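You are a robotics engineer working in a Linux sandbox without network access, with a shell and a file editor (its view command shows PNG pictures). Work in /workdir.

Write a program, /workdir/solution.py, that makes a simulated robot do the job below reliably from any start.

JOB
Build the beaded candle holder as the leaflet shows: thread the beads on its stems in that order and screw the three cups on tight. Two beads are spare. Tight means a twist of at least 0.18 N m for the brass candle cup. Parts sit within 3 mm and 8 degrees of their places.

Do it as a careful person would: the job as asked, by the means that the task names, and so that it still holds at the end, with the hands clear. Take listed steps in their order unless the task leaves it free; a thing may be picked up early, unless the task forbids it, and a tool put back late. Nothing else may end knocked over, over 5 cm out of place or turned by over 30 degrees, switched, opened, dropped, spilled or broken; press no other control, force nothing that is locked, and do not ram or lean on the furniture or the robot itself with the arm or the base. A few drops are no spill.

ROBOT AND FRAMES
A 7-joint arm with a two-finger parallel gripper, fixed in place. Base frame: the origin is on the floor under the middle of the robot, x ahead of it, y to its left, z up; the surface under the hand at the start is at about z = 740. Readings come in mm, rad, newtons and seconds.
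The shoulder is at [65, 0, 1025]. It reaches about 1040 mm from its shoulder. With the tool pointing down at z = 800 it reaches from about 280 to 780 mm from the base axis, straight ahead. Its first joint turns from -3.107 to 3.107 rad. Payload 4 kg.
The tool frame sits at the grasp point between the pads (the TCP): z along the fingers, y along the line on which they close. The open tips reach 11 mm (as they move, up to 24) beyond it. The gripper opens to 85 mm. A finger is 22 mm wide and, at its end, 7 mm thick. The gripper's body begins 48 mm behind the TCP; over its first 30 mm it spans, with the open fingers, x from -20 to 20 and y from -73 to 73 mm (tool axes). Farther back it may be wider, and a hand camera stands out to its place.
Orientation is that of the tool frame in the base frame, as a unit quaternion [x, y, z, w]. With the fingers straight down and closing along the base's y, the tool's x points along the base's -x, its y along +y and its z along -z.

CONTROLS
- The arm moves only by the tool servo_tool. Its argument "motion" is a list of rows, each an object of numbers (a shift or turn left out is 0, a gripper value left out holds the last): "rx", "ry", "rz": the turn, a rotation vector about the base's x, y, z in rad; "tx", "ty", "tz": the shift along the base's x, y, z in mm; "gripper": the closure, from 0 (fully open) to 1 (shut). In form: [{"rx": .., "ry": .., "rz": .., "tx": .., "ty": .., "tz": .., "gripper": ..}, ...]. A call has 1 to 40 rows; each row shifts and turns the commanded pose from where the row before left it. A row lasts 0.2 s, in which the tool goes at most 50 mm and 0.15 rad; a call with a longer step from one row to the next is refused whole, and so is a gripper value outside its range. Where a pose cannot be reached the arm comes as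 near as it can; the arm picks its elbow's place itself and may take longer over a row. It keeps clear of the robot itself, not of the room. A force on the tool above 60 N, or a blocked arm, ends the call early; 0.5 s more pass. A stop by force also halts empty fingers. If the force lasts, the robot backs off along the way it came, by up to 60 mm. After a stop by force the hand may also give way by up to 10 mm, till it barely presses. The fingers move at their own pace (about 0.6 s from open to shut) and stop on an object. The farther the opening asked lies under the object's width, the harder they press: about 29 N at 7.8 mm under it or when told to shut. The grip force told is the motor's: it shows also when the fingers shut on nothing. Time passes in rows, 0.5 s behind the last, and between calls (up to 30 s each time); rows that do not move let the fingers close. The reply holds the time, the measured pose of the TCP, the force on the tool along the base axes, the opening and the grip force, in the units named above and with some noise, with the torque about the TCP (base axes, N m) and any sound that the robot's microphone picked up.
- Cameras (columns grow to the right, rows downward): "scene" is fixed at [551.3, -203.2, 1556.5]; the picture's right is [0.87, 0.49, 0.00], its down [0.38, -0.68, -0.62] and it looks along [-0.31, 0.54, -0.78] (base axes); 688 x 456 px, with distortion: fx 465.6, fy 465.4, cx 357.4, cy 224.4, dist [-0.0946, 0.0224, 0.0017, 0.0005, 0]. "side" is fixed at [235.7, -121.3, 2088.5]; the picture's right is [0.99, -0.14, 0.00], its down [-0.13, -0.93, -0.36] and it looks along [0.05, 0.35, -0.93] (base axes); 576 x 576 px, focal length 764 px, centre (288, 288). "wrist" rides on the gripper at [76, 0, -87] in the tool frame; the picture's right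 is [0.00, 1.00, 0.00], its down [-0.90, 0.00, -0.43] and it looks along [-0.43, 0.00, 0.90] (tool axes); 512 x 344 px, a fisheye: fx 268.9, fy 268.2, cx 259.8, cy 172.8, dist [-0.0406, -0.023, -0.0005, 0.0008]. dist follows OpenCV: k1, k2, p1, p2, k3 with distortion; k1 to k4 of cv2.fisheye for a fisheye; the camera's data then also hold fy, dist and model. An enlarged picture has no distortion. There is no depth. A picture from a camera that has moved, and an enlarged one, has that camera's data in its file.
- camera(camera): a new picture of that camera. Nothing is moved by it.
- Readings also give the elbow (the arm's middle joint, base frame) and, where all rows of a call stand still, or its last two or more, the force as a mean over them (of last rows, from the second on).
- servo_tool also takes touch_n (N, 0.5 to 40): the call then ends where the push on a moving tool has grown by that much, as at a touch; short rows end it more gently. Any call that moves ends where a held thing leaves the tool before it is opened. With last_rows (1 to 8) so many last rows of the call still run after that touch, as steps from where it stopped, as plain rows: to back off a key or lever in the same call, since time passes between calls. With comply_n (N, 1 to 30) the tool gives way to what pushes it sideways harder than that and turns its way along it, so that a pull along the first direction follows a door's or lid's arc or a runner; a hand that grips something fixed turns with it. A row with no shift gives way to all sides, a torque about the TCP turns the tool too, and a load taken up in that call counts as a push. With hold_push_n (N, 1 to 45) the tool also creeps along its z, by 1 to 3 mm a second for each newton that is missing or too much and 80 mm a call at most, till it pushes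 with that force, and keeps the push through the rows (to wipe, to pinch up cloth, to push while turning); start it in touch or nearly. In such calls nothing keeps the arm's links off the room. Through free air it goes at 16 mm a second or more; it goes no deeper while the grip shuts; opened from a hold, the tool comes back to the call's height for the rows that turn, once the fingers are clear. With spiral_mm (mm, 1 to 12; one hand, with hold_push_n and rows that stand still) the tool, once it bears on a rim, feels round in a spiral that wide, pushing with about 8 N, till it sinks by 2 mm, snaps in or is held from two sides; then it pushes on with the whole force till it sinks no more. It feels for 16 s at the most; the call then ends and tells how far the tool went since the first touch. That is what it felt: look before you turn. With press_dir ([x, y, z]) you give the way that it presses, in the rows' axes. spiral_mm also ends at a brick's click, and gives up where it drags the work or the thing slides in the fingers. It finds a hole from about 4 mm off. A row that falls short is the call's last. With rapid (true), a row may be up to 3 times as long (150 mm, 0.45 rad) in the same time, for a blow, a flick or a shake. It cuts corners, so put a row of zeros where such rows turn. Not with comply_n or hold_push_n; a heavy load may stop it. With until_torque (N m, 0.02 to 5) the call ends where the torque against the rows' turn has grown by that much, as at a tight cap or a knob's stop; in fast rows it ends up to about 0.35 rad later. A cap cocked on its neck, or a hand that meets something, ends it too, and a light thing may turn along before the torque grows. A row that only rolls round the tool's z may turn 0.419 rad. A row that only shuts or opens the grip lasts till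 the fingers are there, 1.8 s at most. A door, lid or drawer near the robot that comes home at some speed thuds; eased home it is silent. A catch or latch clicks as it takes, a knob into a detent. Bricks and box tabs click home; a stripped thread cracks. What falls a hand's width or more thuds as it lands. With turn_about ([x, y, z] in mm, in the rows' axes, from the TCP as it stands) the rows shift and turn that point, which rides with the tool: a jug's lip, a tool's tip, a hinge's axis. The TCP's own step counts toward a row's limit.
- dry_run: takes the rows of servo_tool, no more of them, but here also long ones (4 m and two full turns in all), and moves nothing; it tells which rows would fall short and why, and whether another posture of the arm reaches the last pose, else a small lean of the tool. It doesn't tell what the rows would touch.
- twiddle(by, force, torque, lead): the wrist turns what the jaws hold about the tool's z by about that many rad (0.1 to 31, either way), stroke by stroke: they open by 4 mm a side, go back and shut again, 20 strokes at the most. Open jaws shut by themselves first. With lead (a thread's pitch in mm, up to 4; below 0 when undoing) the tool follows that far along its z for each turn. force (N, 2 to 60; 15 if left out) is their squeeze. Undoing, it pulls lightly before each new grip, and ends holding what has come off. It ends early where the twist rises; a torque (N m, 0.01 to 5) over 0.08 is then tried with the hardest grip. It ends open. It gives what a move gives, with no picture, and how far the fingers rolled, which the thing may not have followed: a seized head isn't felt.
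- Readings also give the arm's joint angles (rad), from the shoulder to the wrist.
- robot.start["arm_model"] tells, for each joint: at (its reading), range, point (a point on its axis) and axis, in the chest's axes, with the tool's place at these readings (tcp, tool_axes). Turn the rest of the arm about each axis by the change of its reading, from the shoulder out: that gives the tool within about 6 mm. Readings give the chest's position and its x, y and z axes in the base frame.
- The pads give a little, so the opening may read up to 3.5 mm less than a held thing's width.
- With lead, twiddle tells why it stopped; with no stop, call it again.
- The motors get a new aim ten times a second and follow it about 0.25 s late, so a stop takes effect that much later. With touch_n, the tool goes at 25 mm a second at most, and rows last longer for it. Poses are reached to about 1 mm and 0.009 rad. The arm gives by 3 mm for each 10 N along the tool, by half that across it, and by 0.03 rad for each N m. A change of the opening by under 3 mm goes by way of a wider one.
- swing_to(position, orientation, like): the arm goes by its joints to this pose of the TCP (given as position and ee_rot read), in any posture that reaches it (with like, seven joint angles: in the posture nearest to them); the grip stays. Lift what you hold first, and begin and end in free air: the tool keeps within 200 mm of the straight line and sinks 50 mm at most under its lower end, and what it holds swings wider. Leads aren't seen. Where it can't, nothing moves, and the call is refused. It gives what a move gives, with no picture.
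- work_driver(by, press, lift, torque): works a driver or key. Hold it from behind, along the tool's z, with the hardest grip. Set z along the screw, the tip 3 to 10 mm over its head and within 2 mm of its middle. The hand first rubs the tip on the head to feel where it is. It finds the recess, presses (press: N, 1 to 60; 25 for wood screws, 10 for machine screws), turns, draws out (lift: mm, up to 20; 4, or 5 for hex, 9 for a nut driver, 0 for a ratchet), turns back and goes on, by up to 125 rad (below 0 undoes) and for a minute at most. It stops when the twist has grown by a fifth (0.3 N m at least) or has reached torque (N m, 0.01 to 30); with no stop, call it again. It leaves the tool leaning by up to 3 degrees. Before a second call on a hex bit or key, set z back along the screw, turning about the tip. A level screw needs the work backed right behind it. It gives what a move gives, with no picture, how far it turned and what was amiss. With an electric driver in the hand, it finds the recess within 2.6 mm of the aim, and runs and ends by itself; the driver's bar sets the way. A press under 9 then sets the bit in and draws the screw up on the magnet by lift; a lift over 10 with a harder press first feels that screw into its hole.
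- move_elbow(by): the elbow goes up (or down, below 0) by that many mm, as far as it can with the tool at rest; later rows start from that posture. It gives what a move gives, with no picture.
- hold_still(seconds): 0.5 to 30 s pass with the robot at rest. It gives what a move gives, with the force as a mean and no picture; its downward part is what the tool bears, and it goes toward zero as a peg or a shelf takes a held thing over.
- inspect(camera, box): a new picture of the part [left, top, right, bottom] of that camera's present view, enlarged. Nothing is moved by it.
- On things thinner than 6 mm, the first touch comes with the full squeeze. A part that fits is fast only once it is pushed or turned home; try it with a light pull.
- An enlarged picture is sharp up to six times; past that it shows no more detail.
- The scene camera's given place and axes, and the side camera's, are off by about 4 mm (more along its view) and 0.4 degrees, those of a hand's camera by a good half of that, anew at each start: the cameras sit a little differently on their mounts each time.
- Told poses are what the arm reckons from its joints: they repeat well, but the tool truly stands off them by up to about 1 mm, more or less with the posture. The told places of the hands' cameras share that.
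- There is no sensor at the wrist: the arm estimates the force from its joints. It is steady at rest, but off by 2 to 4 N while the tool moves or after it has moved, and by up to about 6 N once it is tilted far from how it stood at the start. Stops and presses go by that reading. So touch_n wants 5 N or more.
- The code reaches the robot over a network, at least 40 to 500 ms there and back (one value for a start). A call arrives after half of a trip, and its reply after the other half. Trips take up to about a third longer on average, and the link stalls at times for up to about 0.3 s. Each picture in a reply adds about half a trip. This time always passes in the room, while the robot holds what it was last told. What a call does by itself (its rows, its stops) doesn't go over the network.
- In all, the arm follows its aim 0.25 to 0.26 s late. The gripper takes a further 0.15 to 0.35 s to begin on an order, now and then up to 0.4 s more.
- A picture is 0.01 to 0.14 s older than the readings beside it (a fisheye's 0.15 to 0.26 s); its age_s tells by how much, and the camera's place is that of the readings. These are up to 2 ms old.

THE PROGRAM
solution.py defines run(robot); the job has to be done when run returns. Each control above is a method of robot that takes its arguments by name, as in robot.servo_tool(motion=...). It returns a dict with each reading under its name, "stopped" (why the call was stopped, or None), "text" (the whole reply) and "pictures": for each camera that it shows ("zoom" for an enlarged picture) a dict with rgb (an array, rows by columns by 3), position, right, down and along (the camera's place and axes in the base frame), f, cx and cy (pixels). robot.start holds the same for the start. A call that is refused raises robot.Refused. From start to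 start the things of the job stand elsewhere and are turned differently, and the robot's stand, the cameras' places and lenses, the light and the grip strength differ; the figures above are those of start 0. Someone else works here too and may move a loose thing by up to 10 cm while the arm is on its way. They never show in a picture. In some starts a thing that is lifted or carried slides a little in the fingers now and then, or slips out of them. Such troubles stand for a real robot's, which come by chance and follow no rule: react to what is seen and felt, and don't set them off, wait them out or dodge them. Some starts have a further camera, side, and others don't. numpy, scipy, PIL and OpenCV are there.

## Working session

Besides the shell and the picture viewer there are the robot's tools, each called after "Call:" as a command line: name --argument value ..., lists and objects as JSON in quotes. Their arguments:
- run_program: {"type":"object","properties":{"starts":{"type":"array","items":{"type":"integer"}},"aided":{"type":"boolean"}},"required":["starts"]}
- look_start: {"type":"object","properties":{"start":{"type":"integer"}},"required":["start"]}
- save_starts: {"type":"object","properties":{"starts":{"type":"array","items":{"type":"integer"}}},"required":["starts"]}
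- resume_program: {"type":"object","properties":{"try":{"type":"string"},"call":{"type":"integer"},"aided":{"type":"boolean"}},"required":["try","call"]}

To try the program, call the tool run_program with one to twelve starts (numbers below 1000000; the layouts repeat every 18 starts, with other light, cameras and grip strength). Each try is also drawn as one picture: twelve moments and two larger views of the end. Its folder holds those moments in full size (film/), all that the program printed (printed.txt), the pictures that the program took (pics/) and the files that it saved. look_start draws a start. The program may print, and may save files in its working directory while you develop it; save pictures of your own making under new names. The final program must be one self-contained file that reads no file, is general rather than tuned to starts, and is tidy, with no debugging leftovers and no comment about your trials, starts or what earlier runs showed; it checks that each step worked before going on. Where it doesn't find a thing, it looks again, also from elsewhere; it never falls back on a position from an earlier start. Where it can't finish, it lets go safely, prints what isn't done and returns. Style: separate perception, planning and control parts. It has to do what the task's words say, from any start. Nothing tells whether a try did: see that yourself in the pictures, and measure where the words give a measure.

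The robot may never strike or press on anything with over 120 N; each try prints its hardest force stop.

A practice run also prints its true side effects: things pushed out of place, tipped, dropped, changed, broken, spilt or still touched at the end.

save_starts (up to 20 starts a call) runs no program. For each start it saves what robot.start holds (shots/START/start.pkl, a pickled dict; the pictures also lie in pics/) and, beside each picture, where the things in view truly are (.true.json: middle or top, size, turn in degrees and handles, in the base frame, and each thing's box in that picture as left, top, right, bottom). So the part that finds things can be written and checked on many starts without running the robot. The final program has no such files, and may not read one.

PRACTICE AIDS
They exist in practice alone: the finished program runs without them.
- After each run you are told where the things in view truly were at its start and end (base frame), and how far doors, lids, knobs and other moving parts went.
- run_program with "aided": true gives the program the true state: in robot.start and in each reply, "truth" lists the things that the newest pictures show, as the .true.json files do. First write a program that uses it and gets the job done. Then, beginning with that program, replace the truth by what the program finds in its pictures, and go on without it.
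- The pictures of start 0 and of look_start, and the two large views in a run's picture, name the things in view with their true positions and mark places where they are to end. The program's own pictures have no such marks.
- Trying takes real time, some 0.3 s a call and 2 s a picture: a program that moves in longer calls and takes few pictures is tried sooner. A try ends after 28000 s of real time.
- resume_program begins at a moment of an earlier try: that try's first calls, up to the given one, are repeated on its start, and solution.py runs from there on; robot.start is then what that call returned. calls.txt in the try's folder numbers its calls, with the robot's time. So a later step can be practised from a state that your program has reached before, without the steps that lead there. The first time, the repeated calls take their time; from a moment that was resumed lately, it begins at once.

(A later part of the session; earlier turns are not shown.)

```bash
cd /workdir && ls && wc -l src/* && cat build.sh exp.py && cat src/10_geometry.py src/20_kit.py src/25_hand.py src/30_view.py
```

```text
base.pkl
brief.py
build.sh
col.pkl
cor0.pkl
dev.py
devrec.py
ed.py
exp.py
exp2.py
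exp_thread.py
facet.py
facet2.py
lg.py
lib0.py
maps.pkl
mkstate.py
mont.py
pics
runs
shots
solution.py
src
start0
state.py
t1.py
t10.py
t11.py
t12.py
t13.py
t14.py
t15.py
t2.py
t3.py
t4.py
t5.py
t6.py
t7.py
t8.py
t9.py
tri.py
v
   81 src/10_geometry.py
  218 src/20_kit.py
   61 src/25_hand.py
  237 src/30_view.py
  127 src/35_fixtures.py
  227 src/40_parts.py
   56 src/50_arm_model.py
  274 src/55_planner.py
  180 src/70_control.py
  494 src/80_job.py
 1955 total
#!/bin/sh
# ./build.sh exp.py  -> dev build ;  ./build.sh -> final
cd /workdir; if [ -n "$1" ]; then cat src/*.py devrec.py "$@" > solution.py; else cat src/*.py > solution.py; fi
python3 -c "import solution" && wc -l solution.py
def run(robot):
    j,robot=devjob(robot)
    try:
        try:
            if STATE:
                done=[0,0,0]
                for step,stem in itertools.product(STEPS,(0,2,1)):
                    if not step[stem]: continue
                    done[stem]+=1
                    if done[stem]>len(j.bench.stacks[stem]):
                        print('==',step[stem],stem,'call',robot.n); j.mount(step[stem],stem)
                    if step[stem]=='cup' and stem not in j.tight: j.tighten(stem)
            else: j.build()
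        except Trouble as t: print('CANNOT GO ON',t)
        j.withdraw(); print('LEFT',j.left_to_do(),'parts',[(p.name,p.pose.p) for p in j.bench.parts])
        if j.bench.holder is not None:
            robot.tag='end'; v=j.arm.look_at_room(); uv=v.project(j.bench.holder.p+UP*90).astype(int)
            robot.inspect(camera='scene',box=[int(x) for x in np.clip([uv[0]-90,uv[1]-75,uv[0]+90,uv[1]+75],0,[688,456,688,456])])
    except Exception: traceback.print_exc(file=sys.stdout)
    robot.save()
"""Build the beaded candle holder: thread sixteen beads on three stems and screw on three cups.

Lengths are in mm, angles in rad, forces in N; places are in the robot's base frame.
The file has five parts: the kit, perception, planning, control and the job itself.
"""
import contextlib
import itertools
from dataclasses import dataclass, field

import cv2
import numpy as np
from scipy import ndimage
from scipy.optimize import least_squares, minimize
from scipy.spatial.transform import Rotation

UP = np.array([0.0, 0.0, 1.0])
deg = np.radians


def unit(v):
    v = np.asarray(v, float)
    return v / (np.linalg.norm(v, axis=-1, keepdims=True) + 1e-12)


def wrap(angle):
    return (angle + np.pi) % (2 * np.pi) - np.pi


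def heading(azimuth):
    return np.array([np.cos(azimuth), np.sin(azimuth), 0.0])


def azimuth_of(v):
    return float(np.arctan2(v[1], v[0]))


def turn(rotvec):
    return Rotation.from_rotvec(rotvec).as_matrix()


def angle_between(a, b):
    return float(np.arccos(np.clip(unit(a) @ unit(b), -1, 1)))


def swing(a, b):
    """The smallest rotation that takes direction a to direction b."""
    normal = np.cross(a, b)
    if np.linalg.norm(normal) < 1e-9:
        normal = np.cross(a, [0.6, 0.8, 0.0])
    return turn(unit(normal) * angle_between(a, b))


def flat_distance(a, b):
    return float(np.hypot(a[0] - b[0], a[1] - b[1]))


@dataclass
class Pose:
    """A place p and axes R (as columns)."""
    p: np.ndarray
    R: np.ndarray = field(default_factory=lambda: np.eye(3))

    @property
    def axis(self):
        return self.R[:, 2]

    def to_world(self, points):
        return np.asarray(points) @ self.R.T + self.p

    def to_local(self, points):
        return (np.asarray(points) - self.p) @ self.R

    def __matmul__(self, other):
        return Pose(self.to_world(other.p), self.R @ other.R)

    def inverse(self):
        return Pose(-self.R.T @ self.p, self.R.T)

    def shifted(self, by):
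        return Pose(self.p + by, self.R)


# ======================================================================================
# The kit
# ======================================================================================

class Shape:
    """A turned solid about its own z axis.

    The profile lists (radius, height, mark) from the bottom round the outside to the top.
    The mark tells how that ring shows in a picture: not by itself (SMOOTH), as an edge
    (CREASE) or as the edge of a dark hole (HOLE).
    """
    SMOOTH, CREASE, HOLE = 0, 1, 2

    def __init__(self, profile, sides=40, hollow=False):
        self.profile = np.array(profile, float)
        self.sides, self.hollow, self.faceted = sides, hollow, sides < 12
        r, z, mark = self.profile.T
        self.radius, self.low, self.high = r.max(), z.min(), z.max()
        self.height = self.high - self.low
        angles = (np.arange(sides) + 0.5) * 2 * np.pi / sides
        grid = np.stack([np.outer(r, np.cos(angles)), np.outer(r, np.sin(angles)), np.outer(z, np.ones(sides))], -1)
        self.corners = grid.reshape(-1, 3)
        onward = np.roll(grid, -1, 1)
        normals = unit(np.cross(onward[:-1] - grid[:-1] + onward[1:] - grid[1:], grid[1:] - grid[:-1]))
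        rings = [(grid[i], onward[i], normals[i - 1], normals[i], mark[i]) for i in range(1, len(r) - 1)]
        ribs = [(grid[i], grid[i + 1], np.roll(normals[i], 1, 0), normals[i],
                 self.CREASE if self.faceted and r[i] != r[i + 1] and z[i] != z[i + 1] and min(r[i:i + 2]) > 4
                 else self.SMOOTH) for i in range(len(r) - 1)]
        rows = []
        for start, end, left, right, kind in rings + ribs:
            pieces = max(1, round(np.linalg.norm(end[0] - start[0]) / 1.5))
            for share in (np.arange(pieces) + 0.5) / pieces:
                rows.append(np.column_stack([start + share * (end - start), unit(end - start), left, right,
                                             np.full(sides, kind),
                                             np.linalg.norm(end - start, axis=1) / pieces]))
        rows = np.vstack(rows)
        self.points, self.tangents, self.left, self.right = np.split(rows[:, :12], 4, axis=1)
        self.marks, self.lengths = rows[:, 12], rows[:, 13]
        self.section = np.zeros((int(self.height * 5) + 3, int(self.radius * 5) + 3), np.uint8)
        outline = np.vstack([[0, z[0]], self.profile[:, :2], [0, z[-1]]]) - [0, self.low]
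        cv2.fillPoly(self.section, [np.round(outline * 5 + [0, 1]).astype(np.int32)], 1)
        self.section = cv2.erode(self.section, np.ones((3, 3), np.uint8))

    def contains(self, points):
        row = np.clip(np.round((points[..., 2] - self.low) * 5 + 1), 0, self.section.shape[0] - 1)
        col = np.clip(np.round(np.hypot(points[..., 0], points[..., 1]) * 5), 0, self.section.shape[1] - 1)
        return self.section[row.astype(int), col.astype(int)] > 0

    def reach(self, pose, direction):
        """How far the solid extends from its middle in a direction."""
        return float((self.corners @ (pose.R.T @ direction)).max())


def bead(side, sides=40):
    """A bead from the upper half of its side, listed from the waist to the top face."""
    top = side[-1][1]
    upper = side + [(3.5, top, Shape.CREASE), (2.5, top - 1, Shape.HOLE), (2.5, top - 3, Shape.SMOOTH)]
    lower = [(r, -z, mark) for r, z, mark in reversed(upper) if z > 0]
    return Shape(lower + upper, sides)


def bulge(waist, face, top, mark):
    """A side that runs in a circular arc from the waist to the edge of the top face."""
    arc = ((waist - face) ** 2 + top ** 2) / (2 * (waist - face))
    angles = np.linspace(0, np.arcsin(min(1.0, top / arc)), 7)[:-1]
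    return [(waist - arc * (1 - np.cos(a)), arc * np.sin(a), Shape.SMOOTH) for a in angles] + [(face, top, mark)]


@dataclass(frozen=True)
class Kind:
    """A sort of part. Along its axis, the pads take it at `hold` and the finger tips stay above `floor`."""
    shape: Shape
    width: float
    hold: float
    floor: float

    @property
    def ball(self):
        return float(np.linalg.norm(self.shape.corners, axis=1).max())


SOFT, EDGE = Shape.SMOOTH, Shape.CREASE
KINDS = {
    "orange": Kind(bead([(13.37, 4.0, EDGE), (6.94, 11.5, EDGE)], sides=8), 27.0, 0.0, -11.5),
    "white": Kind(bead([(14.86, 3.5, EDGE), (13.35, 5.0, EDGE)]), 30.0, 1.5, -5.0),
    "blue": Kind(bead(bulge(13.2, 7.0, 11.5, SOFT)), 27.0, 0.0, -11.5),
    "teal": Kind(bead(bulge(14.72, 10.4, 8.0, EDGE)), 30.0, 0.0, -8.0),
    "red": Kind(bead(bulge(11.31, 8.8, 14.0, EDGE)), 23.0, 0.0, -14.0),
    "black": Kind(bead([(12.88, 8.5, EDGE), (11.4, 10.0, EDGE)]), 26.0, 0.0, -10.0),
    "green": Kind(bead(bulge(13.2, 7.0, 11.5, SOFT)), 27.0, 0.0, -11.5),
    "pink": Kind(bead(bulge(14.72, 10.4, 8.0, EDGE)), 30.0, 0.0, -8.0),
    "cup": Kind(Shape([(2.5, -17, SOFT), (2.5, -19, SOFT), (11.65, -19, SOFT), (11.65, -11, SOFT),
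                       (22.85, -4.2, EDGE), (22.85, -3.0, EDGE), (13.3, -5.6, EDGE), (13.3, 17, SOFT),
                       (14.45, 19, EDGE), (11.8, 19, EDGE), (11.0, -5, SOFT), (0.01, -5, SOFT)], hollow=True),
                28.0, 17.0, -2.0),
}
STEM_TIP = Shape([(2, -20, SOFT), (2, -12.1, EDGE), (2, -1.05, EDGE), (1, 0, EDGE), (0.01, 0, SOFT)], sides=24)

# The leaflet's steps: what goes on the left, middle and right stem. The green and the pink bead are spare.
STEPS = [("orange", "black", "orange"),
         ("white", "white", "white"),
         ("blue", "red", "blue"),
         ("teal", "teal", "teal"),
         ("red", "orange", "red"),
         (None, "blue", None),
         ("cup", "cup", "cup")]

# Colours as logarithms of red over green and of green over blue. Hues are angles about grey in that plane:
# the middle and half width in degrees, then the least saturation. The brass cups have the orange beads' hue.
GREY, WOOD = np.array([0.04, 0.08]), np.array([0.17, 0.37])
HUES = {"red": (20, 22, 0.4), "orange": (70, 16, 0.47), "green": (138, 22, 0.25), "teal": (183, 20, 0.25),
        "blue": (256, 25, 0.2), "pink": (-18, 20, 0.15)}

TABLE, MAT = 740.0, 5.0
WORK_AREA = (610.0, 290.0)
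FOOT = (240.0, 75.0, 20.0)
STEM_PITCH, STEM_HEIGHTS, COLLAR_HEIGHT = 85.0, (140.0, 160.0, 140.0), 30.0
THREAD_PITCH, THREAD_TURN, CUP_LEAD_IN, TIGHT = 0.7, 25.0, 8.0, 0.18
BOARD, BOARD_LEAN = (420.0, 297.0), deg(30)
BOARD_PANEL = (9.0, 192.0, 16.0, 70.0)


@dataclass(eq=False)
class Part:
    """A loose or held part; `detail` is the resolution, in pixels per mm, at which it was seen."""
    name: str
    pose: Pose
    detail: float = 0.0
    votes: dict = field(default_factory=dict)
    failures: int = 0

    @property
    def kind(self):
        return KINDS[self.name]


def grid(xs, ys, height=0.0):
    x, y = np.meshgrid(xs, ys)
    return np.stack([x, y, np.full(x.shape, height)], -1)


def balls_at(points, radius):
    points = np.reshape(points, (-1, 3))
    return np.column_stack([points, np.full(len(points), radius)])


class Bench:
    """What is known to stand on the table.

    The holder's frame lies on the table, with x along the row of stems and y away from the robot.
    """

    def __init__(self):
        self.level = TABLE
        self.holder = self.board = None
        self.tips = []
        self.stacks = ([], [], [])
        self.parts = []
        self.spots = {}
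        self.grey = GREY

    def set_holder(self, pose):
        self.holder = Pose(np.r_[pose.p[:2], self.level], pose.R)
        self.tips = [self.holder.to_world([(i - 1) * STEM_PITCH, 0, height]) for i, height in enumerate(STEM_HEIGHTS)]

    def stack_top(self, stem, count=None):
        filled = sum(KINDS[name].shape.height for name in self.stacks[stem][:count])
        return self.tips[stem][2] - STEM_HEIGHTS[stem] + COLLAR_HEIGHT + filled

    def seat(self, stem, index=-1):
        """The place of one part of a stack; of the last one, unless another is named."""
        height = KINDS[self.stacks[stem][index]].shape.height
        return Pose(np.r_[self.tips[stem][:2], self.stack_top(stem, index) + height / 2])

    def on_foot(self, points, margin=0.0):
        return (np.abs(self.holder.to_local(points)[..., :2]) < np.array(FOOT[:2]) / 2 + margin).all(-1)

    def note_spots(self, points):
        """Remember bare points of the table that lie among the parts, and so not near its edge."""
        corners = [part.pose.p[:2] for part in self.parts] + [tip[:2] for tip in self.tips]
        hull = cv2.convexHull(np.array(corners, np.float32))
        for point in points:
            if cv2.pointPolygonTest(hull, point[:2].tolist(), True) > 20:
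                self.spots[tuple(point[:2] // 30)] = point

    def in_work_area(self, points):
        return (np.abs(self.holder.to_local(points)[..., :2]) < WORK_AREA).all(-1)

    def behind_board(self, eye, points):
        """Whether each point lies behind the leaflet's board, or is hidden by it from the eye."""
        start, ends = self.board.to_local(eye), self.board.to_local(points) - [0, 0, 6]
        crossing = start + (ends - start) * (start[2] / (start[2] - ends[..., 2:] + 1e-9))
        hidden = (np.abs(crossing[..., 0]) < BOARD[0] / 2 + 8) & (crossing[..., 1] < BOARD[1] + 8)
        return (ends[..., 2] < 0) & (hidden | (np.abs(ends[..., 0]) < BOARD[0] / 2 + 8))

    def stem_balls(self, stem):
        tip = self.tips[stem]
        top = self.stack_top(stem, 0)
        balls = [balls_at([tip - UP * down for down in np.arange(1, tip[2] - top, 5)], 3.0),
                 balls_at(np.r_[tip[:2], top - 10], 13.0)]
        balls += [balls_at(self.seat(stem, i).p, KINDS[name].ball + 1) for i, name in enumerate(self.stacks[stem])]
        return np.vstack(balls)

    def board_balls(self):
        if self.board is None:
            return np.zeros((0, 4))
        face = grid(np.linspace(-1, 1, 18) * (BOARD[0] / 2 - 8), np.linspace(8, BOARD[1] - 8, 13), -9.0)
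        return balls_at(self.board.to_world(face), 20.0)

    def balls(self, without=None):
        """Everything that stands on the table, as balls (x, y, z, radius)."""
        if self.holder is None:
            return np.zeros((0, 4))
        foot = grid(np.linspace(-1, 1, 25) * (FOOT[0] / 2 - 5), np.linspace(-1, 1, 8) * (FOOT[1] / 2 - 5), FOOT[2] - 6)
        loose = [balls_at(part.pose.p, part.kind.ball + 1.5) for part in self.parts if part is not without]
        return np.vstack([balls_at(self.holder.to_world(foot), 8.0), self.board_balls(), *loose,
                          *map(self.stem_balls, range(3))])

class Hand:
    """The gripper, its camera and the wrist as boxes in the tool frame."""

    def __init__(self, pose, opening):
        self.pose = pose
        half, tip = opening / 2, self.tip(opening)
        finger = [(11, half, half + 7.5, tip - 38, tip),
                  (11, half, half + 13, tip - 38, tip - 17),
                  (13.5, half + 4, half + 22, tip - 46, tip - 29),
                  (19.5, half - 3, min(half + 36, 73), tip - 62, tip - 40),
                  (19.5, 7, min(half + 56, 73), -95, tip - 58)]
        boxes = [(-x, x, *sorted((side * y0, side * y1)), z0, z1) for x, y0, y1, z0, z1 in finger for side in (-1, 1)]
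        self.fingers = len(boxes)
        boxes += [(-20, 20, -40, 40, -80, -48),
                  (-39, 39, -43, 43, -140, -78),
                  (-47, 47, -47, 47, -360, -135),
                  (-58, -30, -22, 22, -138, -80),
                  (62, 104, -16, 16, -122, -79),
                  (30, 98, -47, 47, -195, -115)]
        boxes = np.array(boxes, float).reshape(-1, 3, 2)
        self.lows, self.highs = boxes[..., 0], boxes[..., 1]

    @staticmethod
    def tip(opening):
        """How far the finger tips reach beyond the TCP."""
        return 24.0 - 57.0 + np.sqrt(57.0 ** 2 - (opening / 2 - 6.2) ** 2)

    def hides(self, eye, points, margin=0.7):
        """Whether a finger lies between the eye and each point."""
        start, ray = self.pose.to_local(eye), (points - eye) @ self.pose.R + 1e-9
        hidden = np.zeros(points.shape[:-1], bool)
        for low, high in zip(self.lows[:self.fingers + 1] - margin, self.highs[:self.fingers + 1] + margin):
            a, b = (low - start) / ray, (high - start) / ray
            enter, leave = np.minimum(a, b).max(-1), np.maximum(a, b).min(-1)
            hidden |= (enter < leave) & (enter < 1) & (leave > 0)
        return hidden

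    def distances(self, points):
        """Distance from each point to the hand."""
        local = self.pose.to_local(points)[:, None]
        return np.linalg.norm(np.maximum(np.maximum(self.lows - local, local - self.highs), 0), axis=-1).min(1)

    def wireframes(self, margin):
        """Points on and in each box that the hand camera can see."""
        shares = np.array(list(itertools.product(np.linspace(0, 1, 4), repeat=3)))
        return [self.pose.to_world(low - margin + shares * (high - low + 2 * margin))
                for low, high in zip(self.lows[:self.fingers + 2], self.highs[:self.fingers + 2])]

    def bottoms(self):
        """Height of the lowest corner of each box."""
        rise = self.pose.R[2]
        return self.pose.p[2] + np.minimum(self.lows * rise, self.highs * rise).sum(1)


def tool_axes(azimuth, tilt=0.0):
    """Fingers down with the camera toward `azimuth`; a positive tilt leans the tips that way too."""
    z = heading(azimuth) * np.sin(tilt) - UP * np.cos(tilt)
    x = heading(azimuth) * np.cos(tilt) + UP * np.sin(tilt)
    return np.column_stack([x, np.cross(z, x), z])


# ======================================================================================
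# Perception
# ======================================================================================

class View:
    """A picture with its camera. For the hand camera, `hand` holds the boxes that hide things."""

    def __init__(self, picture, correction=None, hand=None):
        self.rgb = np.asarray(picture["rgb"])
        self.size = np.array(self.rgb.shape[1::-1])
        axes = np.column_stack([picture["right"], picture["down"], picture["along"]])
        self.told = Pose(np.array(picture["position"], float), Rotation.from_matrix(axes).as_matrix())
        self.camera = self.told if correction is None else self.told @ correction
        self.focal = np.array([picture["f"], picture.get("fy", picture["f"])], float)
        self.centre = np.array([picture["cx"], picture["cy"]], float) - 0.5
        self.model, self.dist = picture.get("model"), picture.get("dist")
        self.hand = hand
        self._slopes, self._layers = {}, {}

    def project(self, points, camera=None):
        q = (camera or self.camera).to_local(points)
        if self.model == "fisheye":
            off = np.hypot(q[..., 0], q[..., 1]) + 1e-9
            t, k = np.arctan2(off, q[..., 2]), self.dist
            t = np.minimum(t, 1.5)
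            bent = t * (1 + k[0] * t ** 2 + k[1] * t ** 4 + k[2] * t ** 6 + k[3] * t ** 8)
            xy = q[..., :2] * (bent / off)[..., None]
        else:
            xy = q[..., :2] / np.maximum(q[..., 2:], 1e-3)
            if self.model == "radial":
                r2 = np.minimum((xy ** 2).sum(-1, keepdims=True), 2.0)
                xy = xy * (1 + self.dist[0] * r2 + self.dist[1] * r2 ** 2)
        return xy * self.focal + self.centre

    def ray(self, uv):
        """The line of sight through a pixel."""
        target = (np.asarray(uv, float) - self.centre) / self.focal
        xy = target.copy()
        for _ in range(12):
            off = np.linalg.norm(xy) + 1e-9
            ray = self.camera.R @ (np.r_[xy / off * np.sin(off), np.cos(off)] if self.model == "fisheye" else np.r_[xy, 1])
            xy += target - (self.project(self.camera.p + 100 * ray) - self.centre) / self.focal
        return unit(ray)

    def inside(self, uv, margin=1):
        ok = ((uv >= margin) & (uv <= self.size - 1 - margin)).all(-1)
        if self.model == "fisheye":
            ok &= np.linalg.norm((uv - self.centre) / self.focal, axis=-1) < 0.9
        return ok

    def unhidden(self, points, margin=0.7):
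        if self.hand is None:
            return np.ones(points.shape[:-1], bool)
        return ~self.hand.hides(self.camera.p, points, margin)

    def scale(self, point):
        """Pixels per mm at a point."""
        depth = self.camera.to_local(point)
        return self.focal[0] / max(1.0, np.linalg.norm(depth) if self.model == "fisheye" else depth[2])

    def slopes(self, blur):
        """Relative gradients along u and along v of the brightness and of two colour differences."""
        if blur not in self._slopes:
            rgb = self.rgb.astype(np.float32)
            fine, level = cv2.GaussianBlur(rgb, (0, 0), blur), cv2.GaussianBlur(rgb, (0, 0), 4 * blur) + 14
            mix = np.array([[1 / 3, 1 / 3, 1 / 3], [1, -1, 0], [0, 1, -1]], np.float32)
            self._slopes[blur] = [cv2.transform(cv2.Sobel(fine, cv2.CV_32F, *d, scale=blur / 8) / level, mix)
                                  for d in ((1, 0), (0, 1))]
        return self._slopes[blur]

    def edge_layers(self, shrink):
        """Edge strength from 0 to 1 across eight directions, in a reduced picture."""
        if shrink not in self._layers:
            along_u, along_v = (cv2.resize(g, None, fx=shrink, fy=shrink, interpolation=cv2.INTER_AREA)
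                                for g in self.slopes(1.2 if shrink > 0.4 else 2.4))
            across = np.array([np.linalg.norm(along_u * np.cos(a) + along_v * np.sin(a), axis=-1)
                               for a in np.arange(8) * np.pi / 8], np.float32)
            strength = across.max(0) + 1e-6
            layers = (across / strength) ** 6 * strength ** 2 / (strength ** 2 + 0.025 ** 2)
            self._layers[shrink] = np.array([cv2.GaussianBlur(layer, (0, 0), 0.8) for layer in layers])
        return self._layers[shrink]


def sample(image, uv):
    """Bilinear samples of an image with up to four channels."""
    flat = np.asarray(uv, np.float32).reshape(-1, 2)
    pad = -len(flat) % 512
    grid = np.vstack([flat, np.zeros((pad, 2), np.float32)]).reshape(-1, 512, 2)
    out = cv2.remap(image, grid, None, cv2.INTER_LINEAR, borderMode=cv2.BORDER_REPLICATE)
    return out.reshape(len(flat) + pad, -1)[:len(flat)].reshape(uv.shape[:-1] + image.shape[2:])


class Outline:
    """The edges that a shape at a pose shows in a view."""

    def __init__(self, view, shape, pose, covers=()):
        eye = pose.to_local(view.camera.p)
        sight = unit(eye - shape.points)
        left, right = (sight * shape.left).sum(1), (sight * shape.right).sum(1)
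        rim = left * right < 0
        keep = np.flatnonzero(rim | ((shape.marks > 0) & (np.maximum(left, right) > 0.08)))
        steps = np.arange(0.7, 2 * shape.radius, 0.7) if shape.hollow else np.array([0.7, 1.4, 2.1, 3, 4, 5, 7])
        keep = keep[~shape.contains(shape.points[keep, None] + sight[keep, None] * steps[:, None]).any(1)]
        self.whole = shape.lengths[keep].sum()
        world = pose.to_world(shape.points[keep])
        seen = view.inside(view.project(world), 3) & view.unhidden(world)
        for other, place in covers:
            ray = world[:, None] + unit(view.camera.p - world)[:, None] * np.arange(1.0, 70, 1.5)[:, None]
            seen &= ~other.contains(place.to_local(ray)).any(1)
        keep, world = keep[seen], world[seen]
        self.share = shape.lengths[keep].sum() / (self.whole + 1e-9)
        self.local = shape.points[keep]
        self.uv = view.project(world)
        along = view.project(world + 0.1 * shape.tangents[keep] @ pose.R.T) - self.uv
        self.normals = unit(along[:, ::-1] * [1, -1])
        self.hole = (shape.marks[keep] == Shape.HOLE)
        outward = self.uv - view.project(pose.to_world(self.local * [0, 0, 1]))
        self.normals *= np.where((self.normals * outward).sum(1) < 0, -1, 1)[:, None]
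        self.rim = rim[keep] & (np.hypot(*self.local.T[:2]) > (0 if shape.hollow else 4))
        shown = shape.lengths[keep] * np.minimum(1, np.linalg.norm(along, axis=1) * 10 / view.scale(pose.p))
        self.weights = shown * np.where(self.hole, 2.5, np.where(self.rim, 1.0, 0.5))

    def response(self, view, uv, blur):
        """How strongly the picture changes across each edge; uv has shape (edges, samples, 2)."""
        along_u, along_v = view.slopes(blur)
        across = sample(along_u, uv) * self.normals[:, None, :1] + sample(along_v, uv) * self.normals[:, None, 1:]
        return np.where(self.hole[:, None], np.maximum(across[..., 0], 0), np.linalg.norm(across, axis=-1))

    def nearest_edges(self, view, span, blur):
        """For each edge point: the offset along its normal to the best picture edge, and its strength."""
        offsets = np.linspace(-span, span, 2 * int(min(2 * span / blur, 20)) + 1)
        response = self.response(view, self.uv[:, None] + self.normals[:, None] * offsets[:, None], blur)
        inner = response[:, 1:-1]
        peaks = np.where((inner >= response[:, :-2]) & (inner > response[:, 2:]), inner, 0)
        best = (np.sqrt(peaks) * np.exp(-0.5 * (offsets[1:-1] / (0.7 * span)) ** 2)).argmax(1)
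        rows = np.arange(len(best))
        before, at, after = (response[rows, best + k] for k in range(3))
        fine = np.clip((before - after) / (2 * np.minimum(before - 2 * at + after, -1e-9)), -0.5, 0.5)
        return offsets[best + 1] + fine * (offsets[1] - offsets[0]), peaks[rows, best]


@dataclass
class Fit:
    """A fitted pose; support is the share of the shape's edges that the picture shows where expected."""
    pose: Pose
    support: float = 0.0
    share: float = 0.0
    hole: float = 0.0


def nudged(pose, step):
    return Pose(pose.p + step[:3], pose.R @ turn(step[3:]))


def refine(views, shape, pose, slack=(20, 20, 20, 1, 1), spans=(1.6, 1.0, 0.6, 0.35), covers=(), anchor=None):
    """Draw a pose onto the picture edges.

    slack holds the expected error of the anchor (the first pose, if left out): three
    lengths along the base axes, then tilt and spin.
    """
    anchor = anchor or pose
    stiffness = 1 / np.r_[slack[:4], slack[3], slack[4] if shape.faceted else 1e-3]
    for span in np.repeat(spans, 2):
        jacobians, misses, weights = [], [], []
        for view in views:
            outline = Outline(view, shape, pose, covers)
            if len(outline.uv) < 8:
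                continue
            scale = view.scale(pose.p)
            pixels = max(span * scale, 2.5)
            offset, strength = outline.nearest_edges(view, pixels, 1.2 if pixels < 9 else 2.4)
            moves = [view.project(nudged(pose, step).to_world(outline.local)) - outline.uv for step in np.eye(6) * 1e-3]
            jacobians.append(np.column_stack([(m * outline.normals).sum(1) for m in moves]) * 1e3 / scale)
            misses.append(offset / scale)
            weights.append(outline.weights * strength / (strength + 0.03))
        if not misses:
            return Fit(pose)
        J, miss, weight = np.vstack(jacobians), np.concatenate(misses), np.concatenate(weights)
        drift = np.r_[pose.p - anchor.p, Rotation.from_matrix(pose.R.T @ swing(anchor.axis, pose.axis) @ pose.R).as_rotvec()]
        step = np.zeros(6)
        for width in span * np.array([1.0, 0.5, 0.3, 0.2]):
            w = weight / (1 + ((miss - J @ step) / width) ** 2) ** 2 / span ** 2
            step = np.linalg.solve(J.T @ (J * w[:, None]) + np.diag(stiffness ** 2),
                                   J.T @ (w * miss) - stiffness ** 2 * drift)
        pose = nudged(pose, step)
    return judge(views, shape, pose, covers)


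def judge(views, shape, pose, covers=()):
    hits, weights, holes, shares = [], [], [], []
    for view in views:
        outline = Outline(view, shape, pose, covers)
        shares.append(outline.share)
        if len(outline.uv) < 8:
            continue
        tolerance = max(0.15 * view.scale(pose.p), 1.0)
        offset, strength = outline.nearest_edges(view, 3 * tolerance, 1.2)
        hits.append(np.exp(-0.5 * (offset / tolerance) ** 2) * strength ** 2 / (strength ** 2 + 0.025 ** 2))
        weights.append(outline.weights)
        holes.append(outline.hole)
    if not hits:
        return Fit(pose)
    hit, weight, hole = np.concatenate(hits), np.concatenate(weights), np.concatenate(holes)
    return Fit(pose, float(hit @ weight / weight.sum()), float(np.mean(shares)),
               float(hit[hole].mean()) if hole.sum() > 8 else 0.0)



def scan(view, shape, guesses, within, covers=(), rise=None):
    """Slide each guessed pose up to `within` mm across the picture. Returns (score, pose) pairs, best first.

    The poses slide in the plane across `rise`, or across the line of sight if that is left out.
    """
    middle = np.mean([guess.p for guess in guesses], axis=0)
    shrink = min(1.0, 2.0 / view.scale(middle))
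    layers = view.edge_layers(round(shrink, 2))
    shrink, span = layers.shape[2] / view.size[0], int(within * view.scale(middle) * shrink) + 1
    layers = np.pad(layers, ((0, 0), (span, span), (span, span)))
    away = np.hypot(*np.mgrid[-span:span + 1, -span:span + 1]) / span
    results = []
    for guess in guesses:
        outline = Outline(view, shape, guess, covers)
        if len(outline.uv) < 8:
            continue
        cells = np.round((outline.uv + 0.5) * shrink - 0.5).astype(int)
        ways = np.round(np.arctan2(*outline.normals.T[::-1]) / np.pi * len(layers)).astype(int) % len(layers)
        total = np.zeros(away.shape, np.float32)
        for (u, v), way, weight in zip(cells, ways, outline.weights / outline.weights.sum()):
            total += np.float32(weight) * layers[way, v:v + 2 * span + 1, u:u + 2 * span + 1]
        total *= 1 - 0.1 * away ** 2
        v, u = np.unravel_index(total.argmax(), total.shape)
        ray = view.ray(view.project(guess.p) + np.array([u - span, v - span]) / shrink)
        normal = ray if rise is None else rise
        place = view.camera.p + ray * ((guess.p - view.camera.p) @ normal) / (ray @ normal)
        results.append((float(total[v, u]), Pose(place, guess.R)))
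    return sorted(results, key=lambda result: -result[0])
```

```bash
cd /workdir && cat src/35_fixtures.py
```

```text
def log_colours(view, points):
    """Logarithms of red, green and blue at the points, and whether the picture holds each point."""
    uv = view.project(points)
    shown = view.inside(uv) & ((points - view.camera.p) @ view.camera.axis > 20)
    return np.log(sample(view.rgb, uv).astype(np.float32) + 10), shown


def blocked(view, points, balls=()):
    """Whether the hand or one of the balls covers each point in the picture."""
    mask = np.zeros(view.rgb.shape[:2], np.uint8)
    for frame in view.hand.wireframes(2.5) if view.hand else ():
        cv2.fillConvexPoly(mask, cv2.convexHull(np.clip(view.project(frame), -4000, 4000).astype(np.int32)), 255)
    for *centre, radius in balls:
        if (centre - view.camera.p) @ view.camera.axis > radius:
            at = np.clip(view.project(np.array(centre)), -4000, 4000).astype(int)
            cv2.circle(mask, tuple(at.tolist()), int(radius * view.scale(centre) + 1.5), 255, -1)
    return sample(mask, view.project(points)) > 0


def holder_candidates(view, centre, span, step):
    """Where the view shows a dark slab with three brass collars on wood: (score, pose) pairs, best first."""
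    offsets = np.arange(-span, span + 1, step)
    cells = grid(centre[0] + offsets, centre[1] + offsets, TABLE + FOOT[2] - 3)
    colours, shown = log_colours(view, cells)
    shown &= ~blocked(view, cells)
    if not shown.any():
        return []
    light = colours[..., :2].mean(-1)
    dark = (np.clip((np.percentile(light[shown], 80) - light - 0.45) / 0.4, 0, 1) * shown).astype(np.float32)
    warm = (np.clip((colours[..., 0] - colours[..., 2] - 0.15) / 0.15, 0, 1) * shown * (1 - dark)).astype(np.float32)
    patch = grid(*[np.arange(-(165 // step), 165 // step + 1) * step] * 2)
    angles = np.arange(0, np.pi, deg(step))
    scores = []
    for angle in angles:
        along, across, _ = np.abs(np.moveaxis(patch @ turn(angle * UP), -1, 0))
        beyond = np.maximum(along - FOOT[0] / 2, across - FOOT[1] / 2)
        collar = np.hypot(np.minimum(along, np.abs(along - STEM_PITCH)), across)
        top, around, brass = (mask.astype(np.float32) / mask.sum() for mask in
                              ((beyond < -1) & (collar > 13), (beyond > 3) & (beyond < 24), collar < 9))
        scores.append(0.7 * cv2.filter2D(dark, -1, top - 0.8 * around) + cv2.filter2D(warm, -1, 0.15 * (around + brass)))
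    scores = np.array(scores)
    best, candidates = scores.max(0), []
    for _ in range(3):
        at = np.unravel_index(best.argmax(), best.shape)
        axes = turn(angles[scores[:, at[0], at[1]].argmax()] * UP)
        if axes[:, 1] @ cells[at] < 0:
            axes = turn(np.pi * UP) @ axes
        candidates.append((float(best[at]), Pose(cells[at], axes)))
        best = np.where(np.linalg.norm(cells - cells[at], axis=-1) < 120, -1, best)
    return candidates


def find_board(views, holder):
    """The leaflet's board behind the holder, and how well its white sheet and dark panel match (up to 1).

    Its frame lies at the middle of the lower edge, with y up the sheet and z toward the reader.
    """
    def pose(q):
        return holder @ Pose(np.array([q[0], q[1], 6.0]), turn(deg(q[2]) * UP) @ turn([np.pi / 2 - BOARD_LEAN, 0, 0]))

    def matcher(step):
        cells = grid(np.arange(-45, BOARD[0] + 45, step) - BOARD[0] / 2, np.arange(-40, BOARD[1] + 40, step)).reshape(-1, 3)
        x, y, _ = cells.T
        left, right, low, high = BOARD_PANEL
        sheet = (np.abs(x) < BOARD[0] / 2) & (y > 0) & (y < BOARD[1])
        model = np.where((x > left) & (x < right) & (y > low) & (y < high), -1.5, np.where(sheet, 1.0, 0.0))

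        def match(q):
            total = count = 0.0
            for view in views:
                colours, shown = log_colours(view, pose(q).to_world(cells))
                if shown.sum() > 30:
                    a, b = colours[shown, 2] - colours[shown, 2].mean(), model[shown] - model[shown].mean()
                    total += shown.sum() * (a @ b) / (np.linalg.norm(a) * np.linalg.norm(b) + 1e-6)
                    count += shown.sum()
            return total / max(count, len(cells))
        return match

    guess = np.array(max(itertools.product(range(-300, 301, 30), range(90, 331, 20), (-20, -10, 0, 10, 20)),
                         key=matcher(22.0)), float)
    match = matcher(5.0)
    best = minimize(lambda q: -match(q), guess, method="Nelder-Mead",
                    options=dict(initial_simplex=np.vstack([guess, guess + np.diag([15, 10, 5])]), xatol=0.3, fatol=1e-3))
    return pose(best.x), -best.fun


def fit_tip(view, guess, within, covers=(), slack=20.0):
    """A stem's tip near a guess whose height is trusted."""
    starts = [Pose(guess + 0.6 * within * offset) for offset in [0, *map(heading, np.arange(6) * np.pi / 3)]]
    poses = [pose for _, pose in scan(view, STEM_TIP, starts, within / 2, covers, UP)[:4]]
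    return max((refine([view], STEM_TIP, pose, (slack, slack, 0.05, 0.002, 1), (1.0, 0.6, 0.35), covers, Pose(guess))
                for pose in poses), key=lambda fit: fit.support, default=Fit(Pose(guess)))


def calibrate(sightings, height):
    """The hand camera's error of mounting and the place of a point at about that height, from (view, point) pairs.

    Returns None unless at least four of the sightings agree.
    """
    def misses(q):
        correction, rows = Pose(q[:3], turn(q[3:6])), []
        for view, fitted in sightings:
            expected, seen = (view.told @ correction).to_local(q[6:]), view.camera.to_local(fitted)
            rows.append((expected[:2] - seen[:2] / seen[2] * expected[2]) / 0.25)
        return np.r_[np.ravel(rows), q[:3] / [2.5, 2.5, 4.0], q[3:6] / 0.004, (q[8] - height) / 0.25]

    if len(sightings) < 4:
        return None
    start = np.r_[np.zeros(6), np.median([fitted for _, fitted in sightings], axis=0)]
    q = least_squares(misses, start, loss="soft_l1", f_scale=1.5, x_scale="jac").x
    agreeing = np.linalg.norm(misses(q)[:2 * len(sightings)].reshape(-1, 2), axis=1) < 3
    print('   agreeing',np.linalg.norm(misses(q)[:2 * len(sightings)].reshape(-1, 2), axis=1))
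    return (Pose(q[:3], turn(q[3:6])), q[6:]) if agreeing.sum() >= 4 and np.linalg.norm(q[:3]) < 12 else None


def holder_pose(tips):
    """The holder's pose from the tips of two or three stems, given by their numbers; None if they don't fit it."""
    if len(tips) < 2:
        return None
    along = heading(azimuth_of(tips[max(tips)] - tips[min(tips)]))
    middles = [tip - along * (stem - 1) * STEM_PITCH for stem, tip in tips.items()]
    middle = np.mean(middles, axis=0)
    if max(flat_distance(middle, other) for other in middles) > 2:
        return None
    return Pose(middle, turn(azimuth_of(along) * UP))
```

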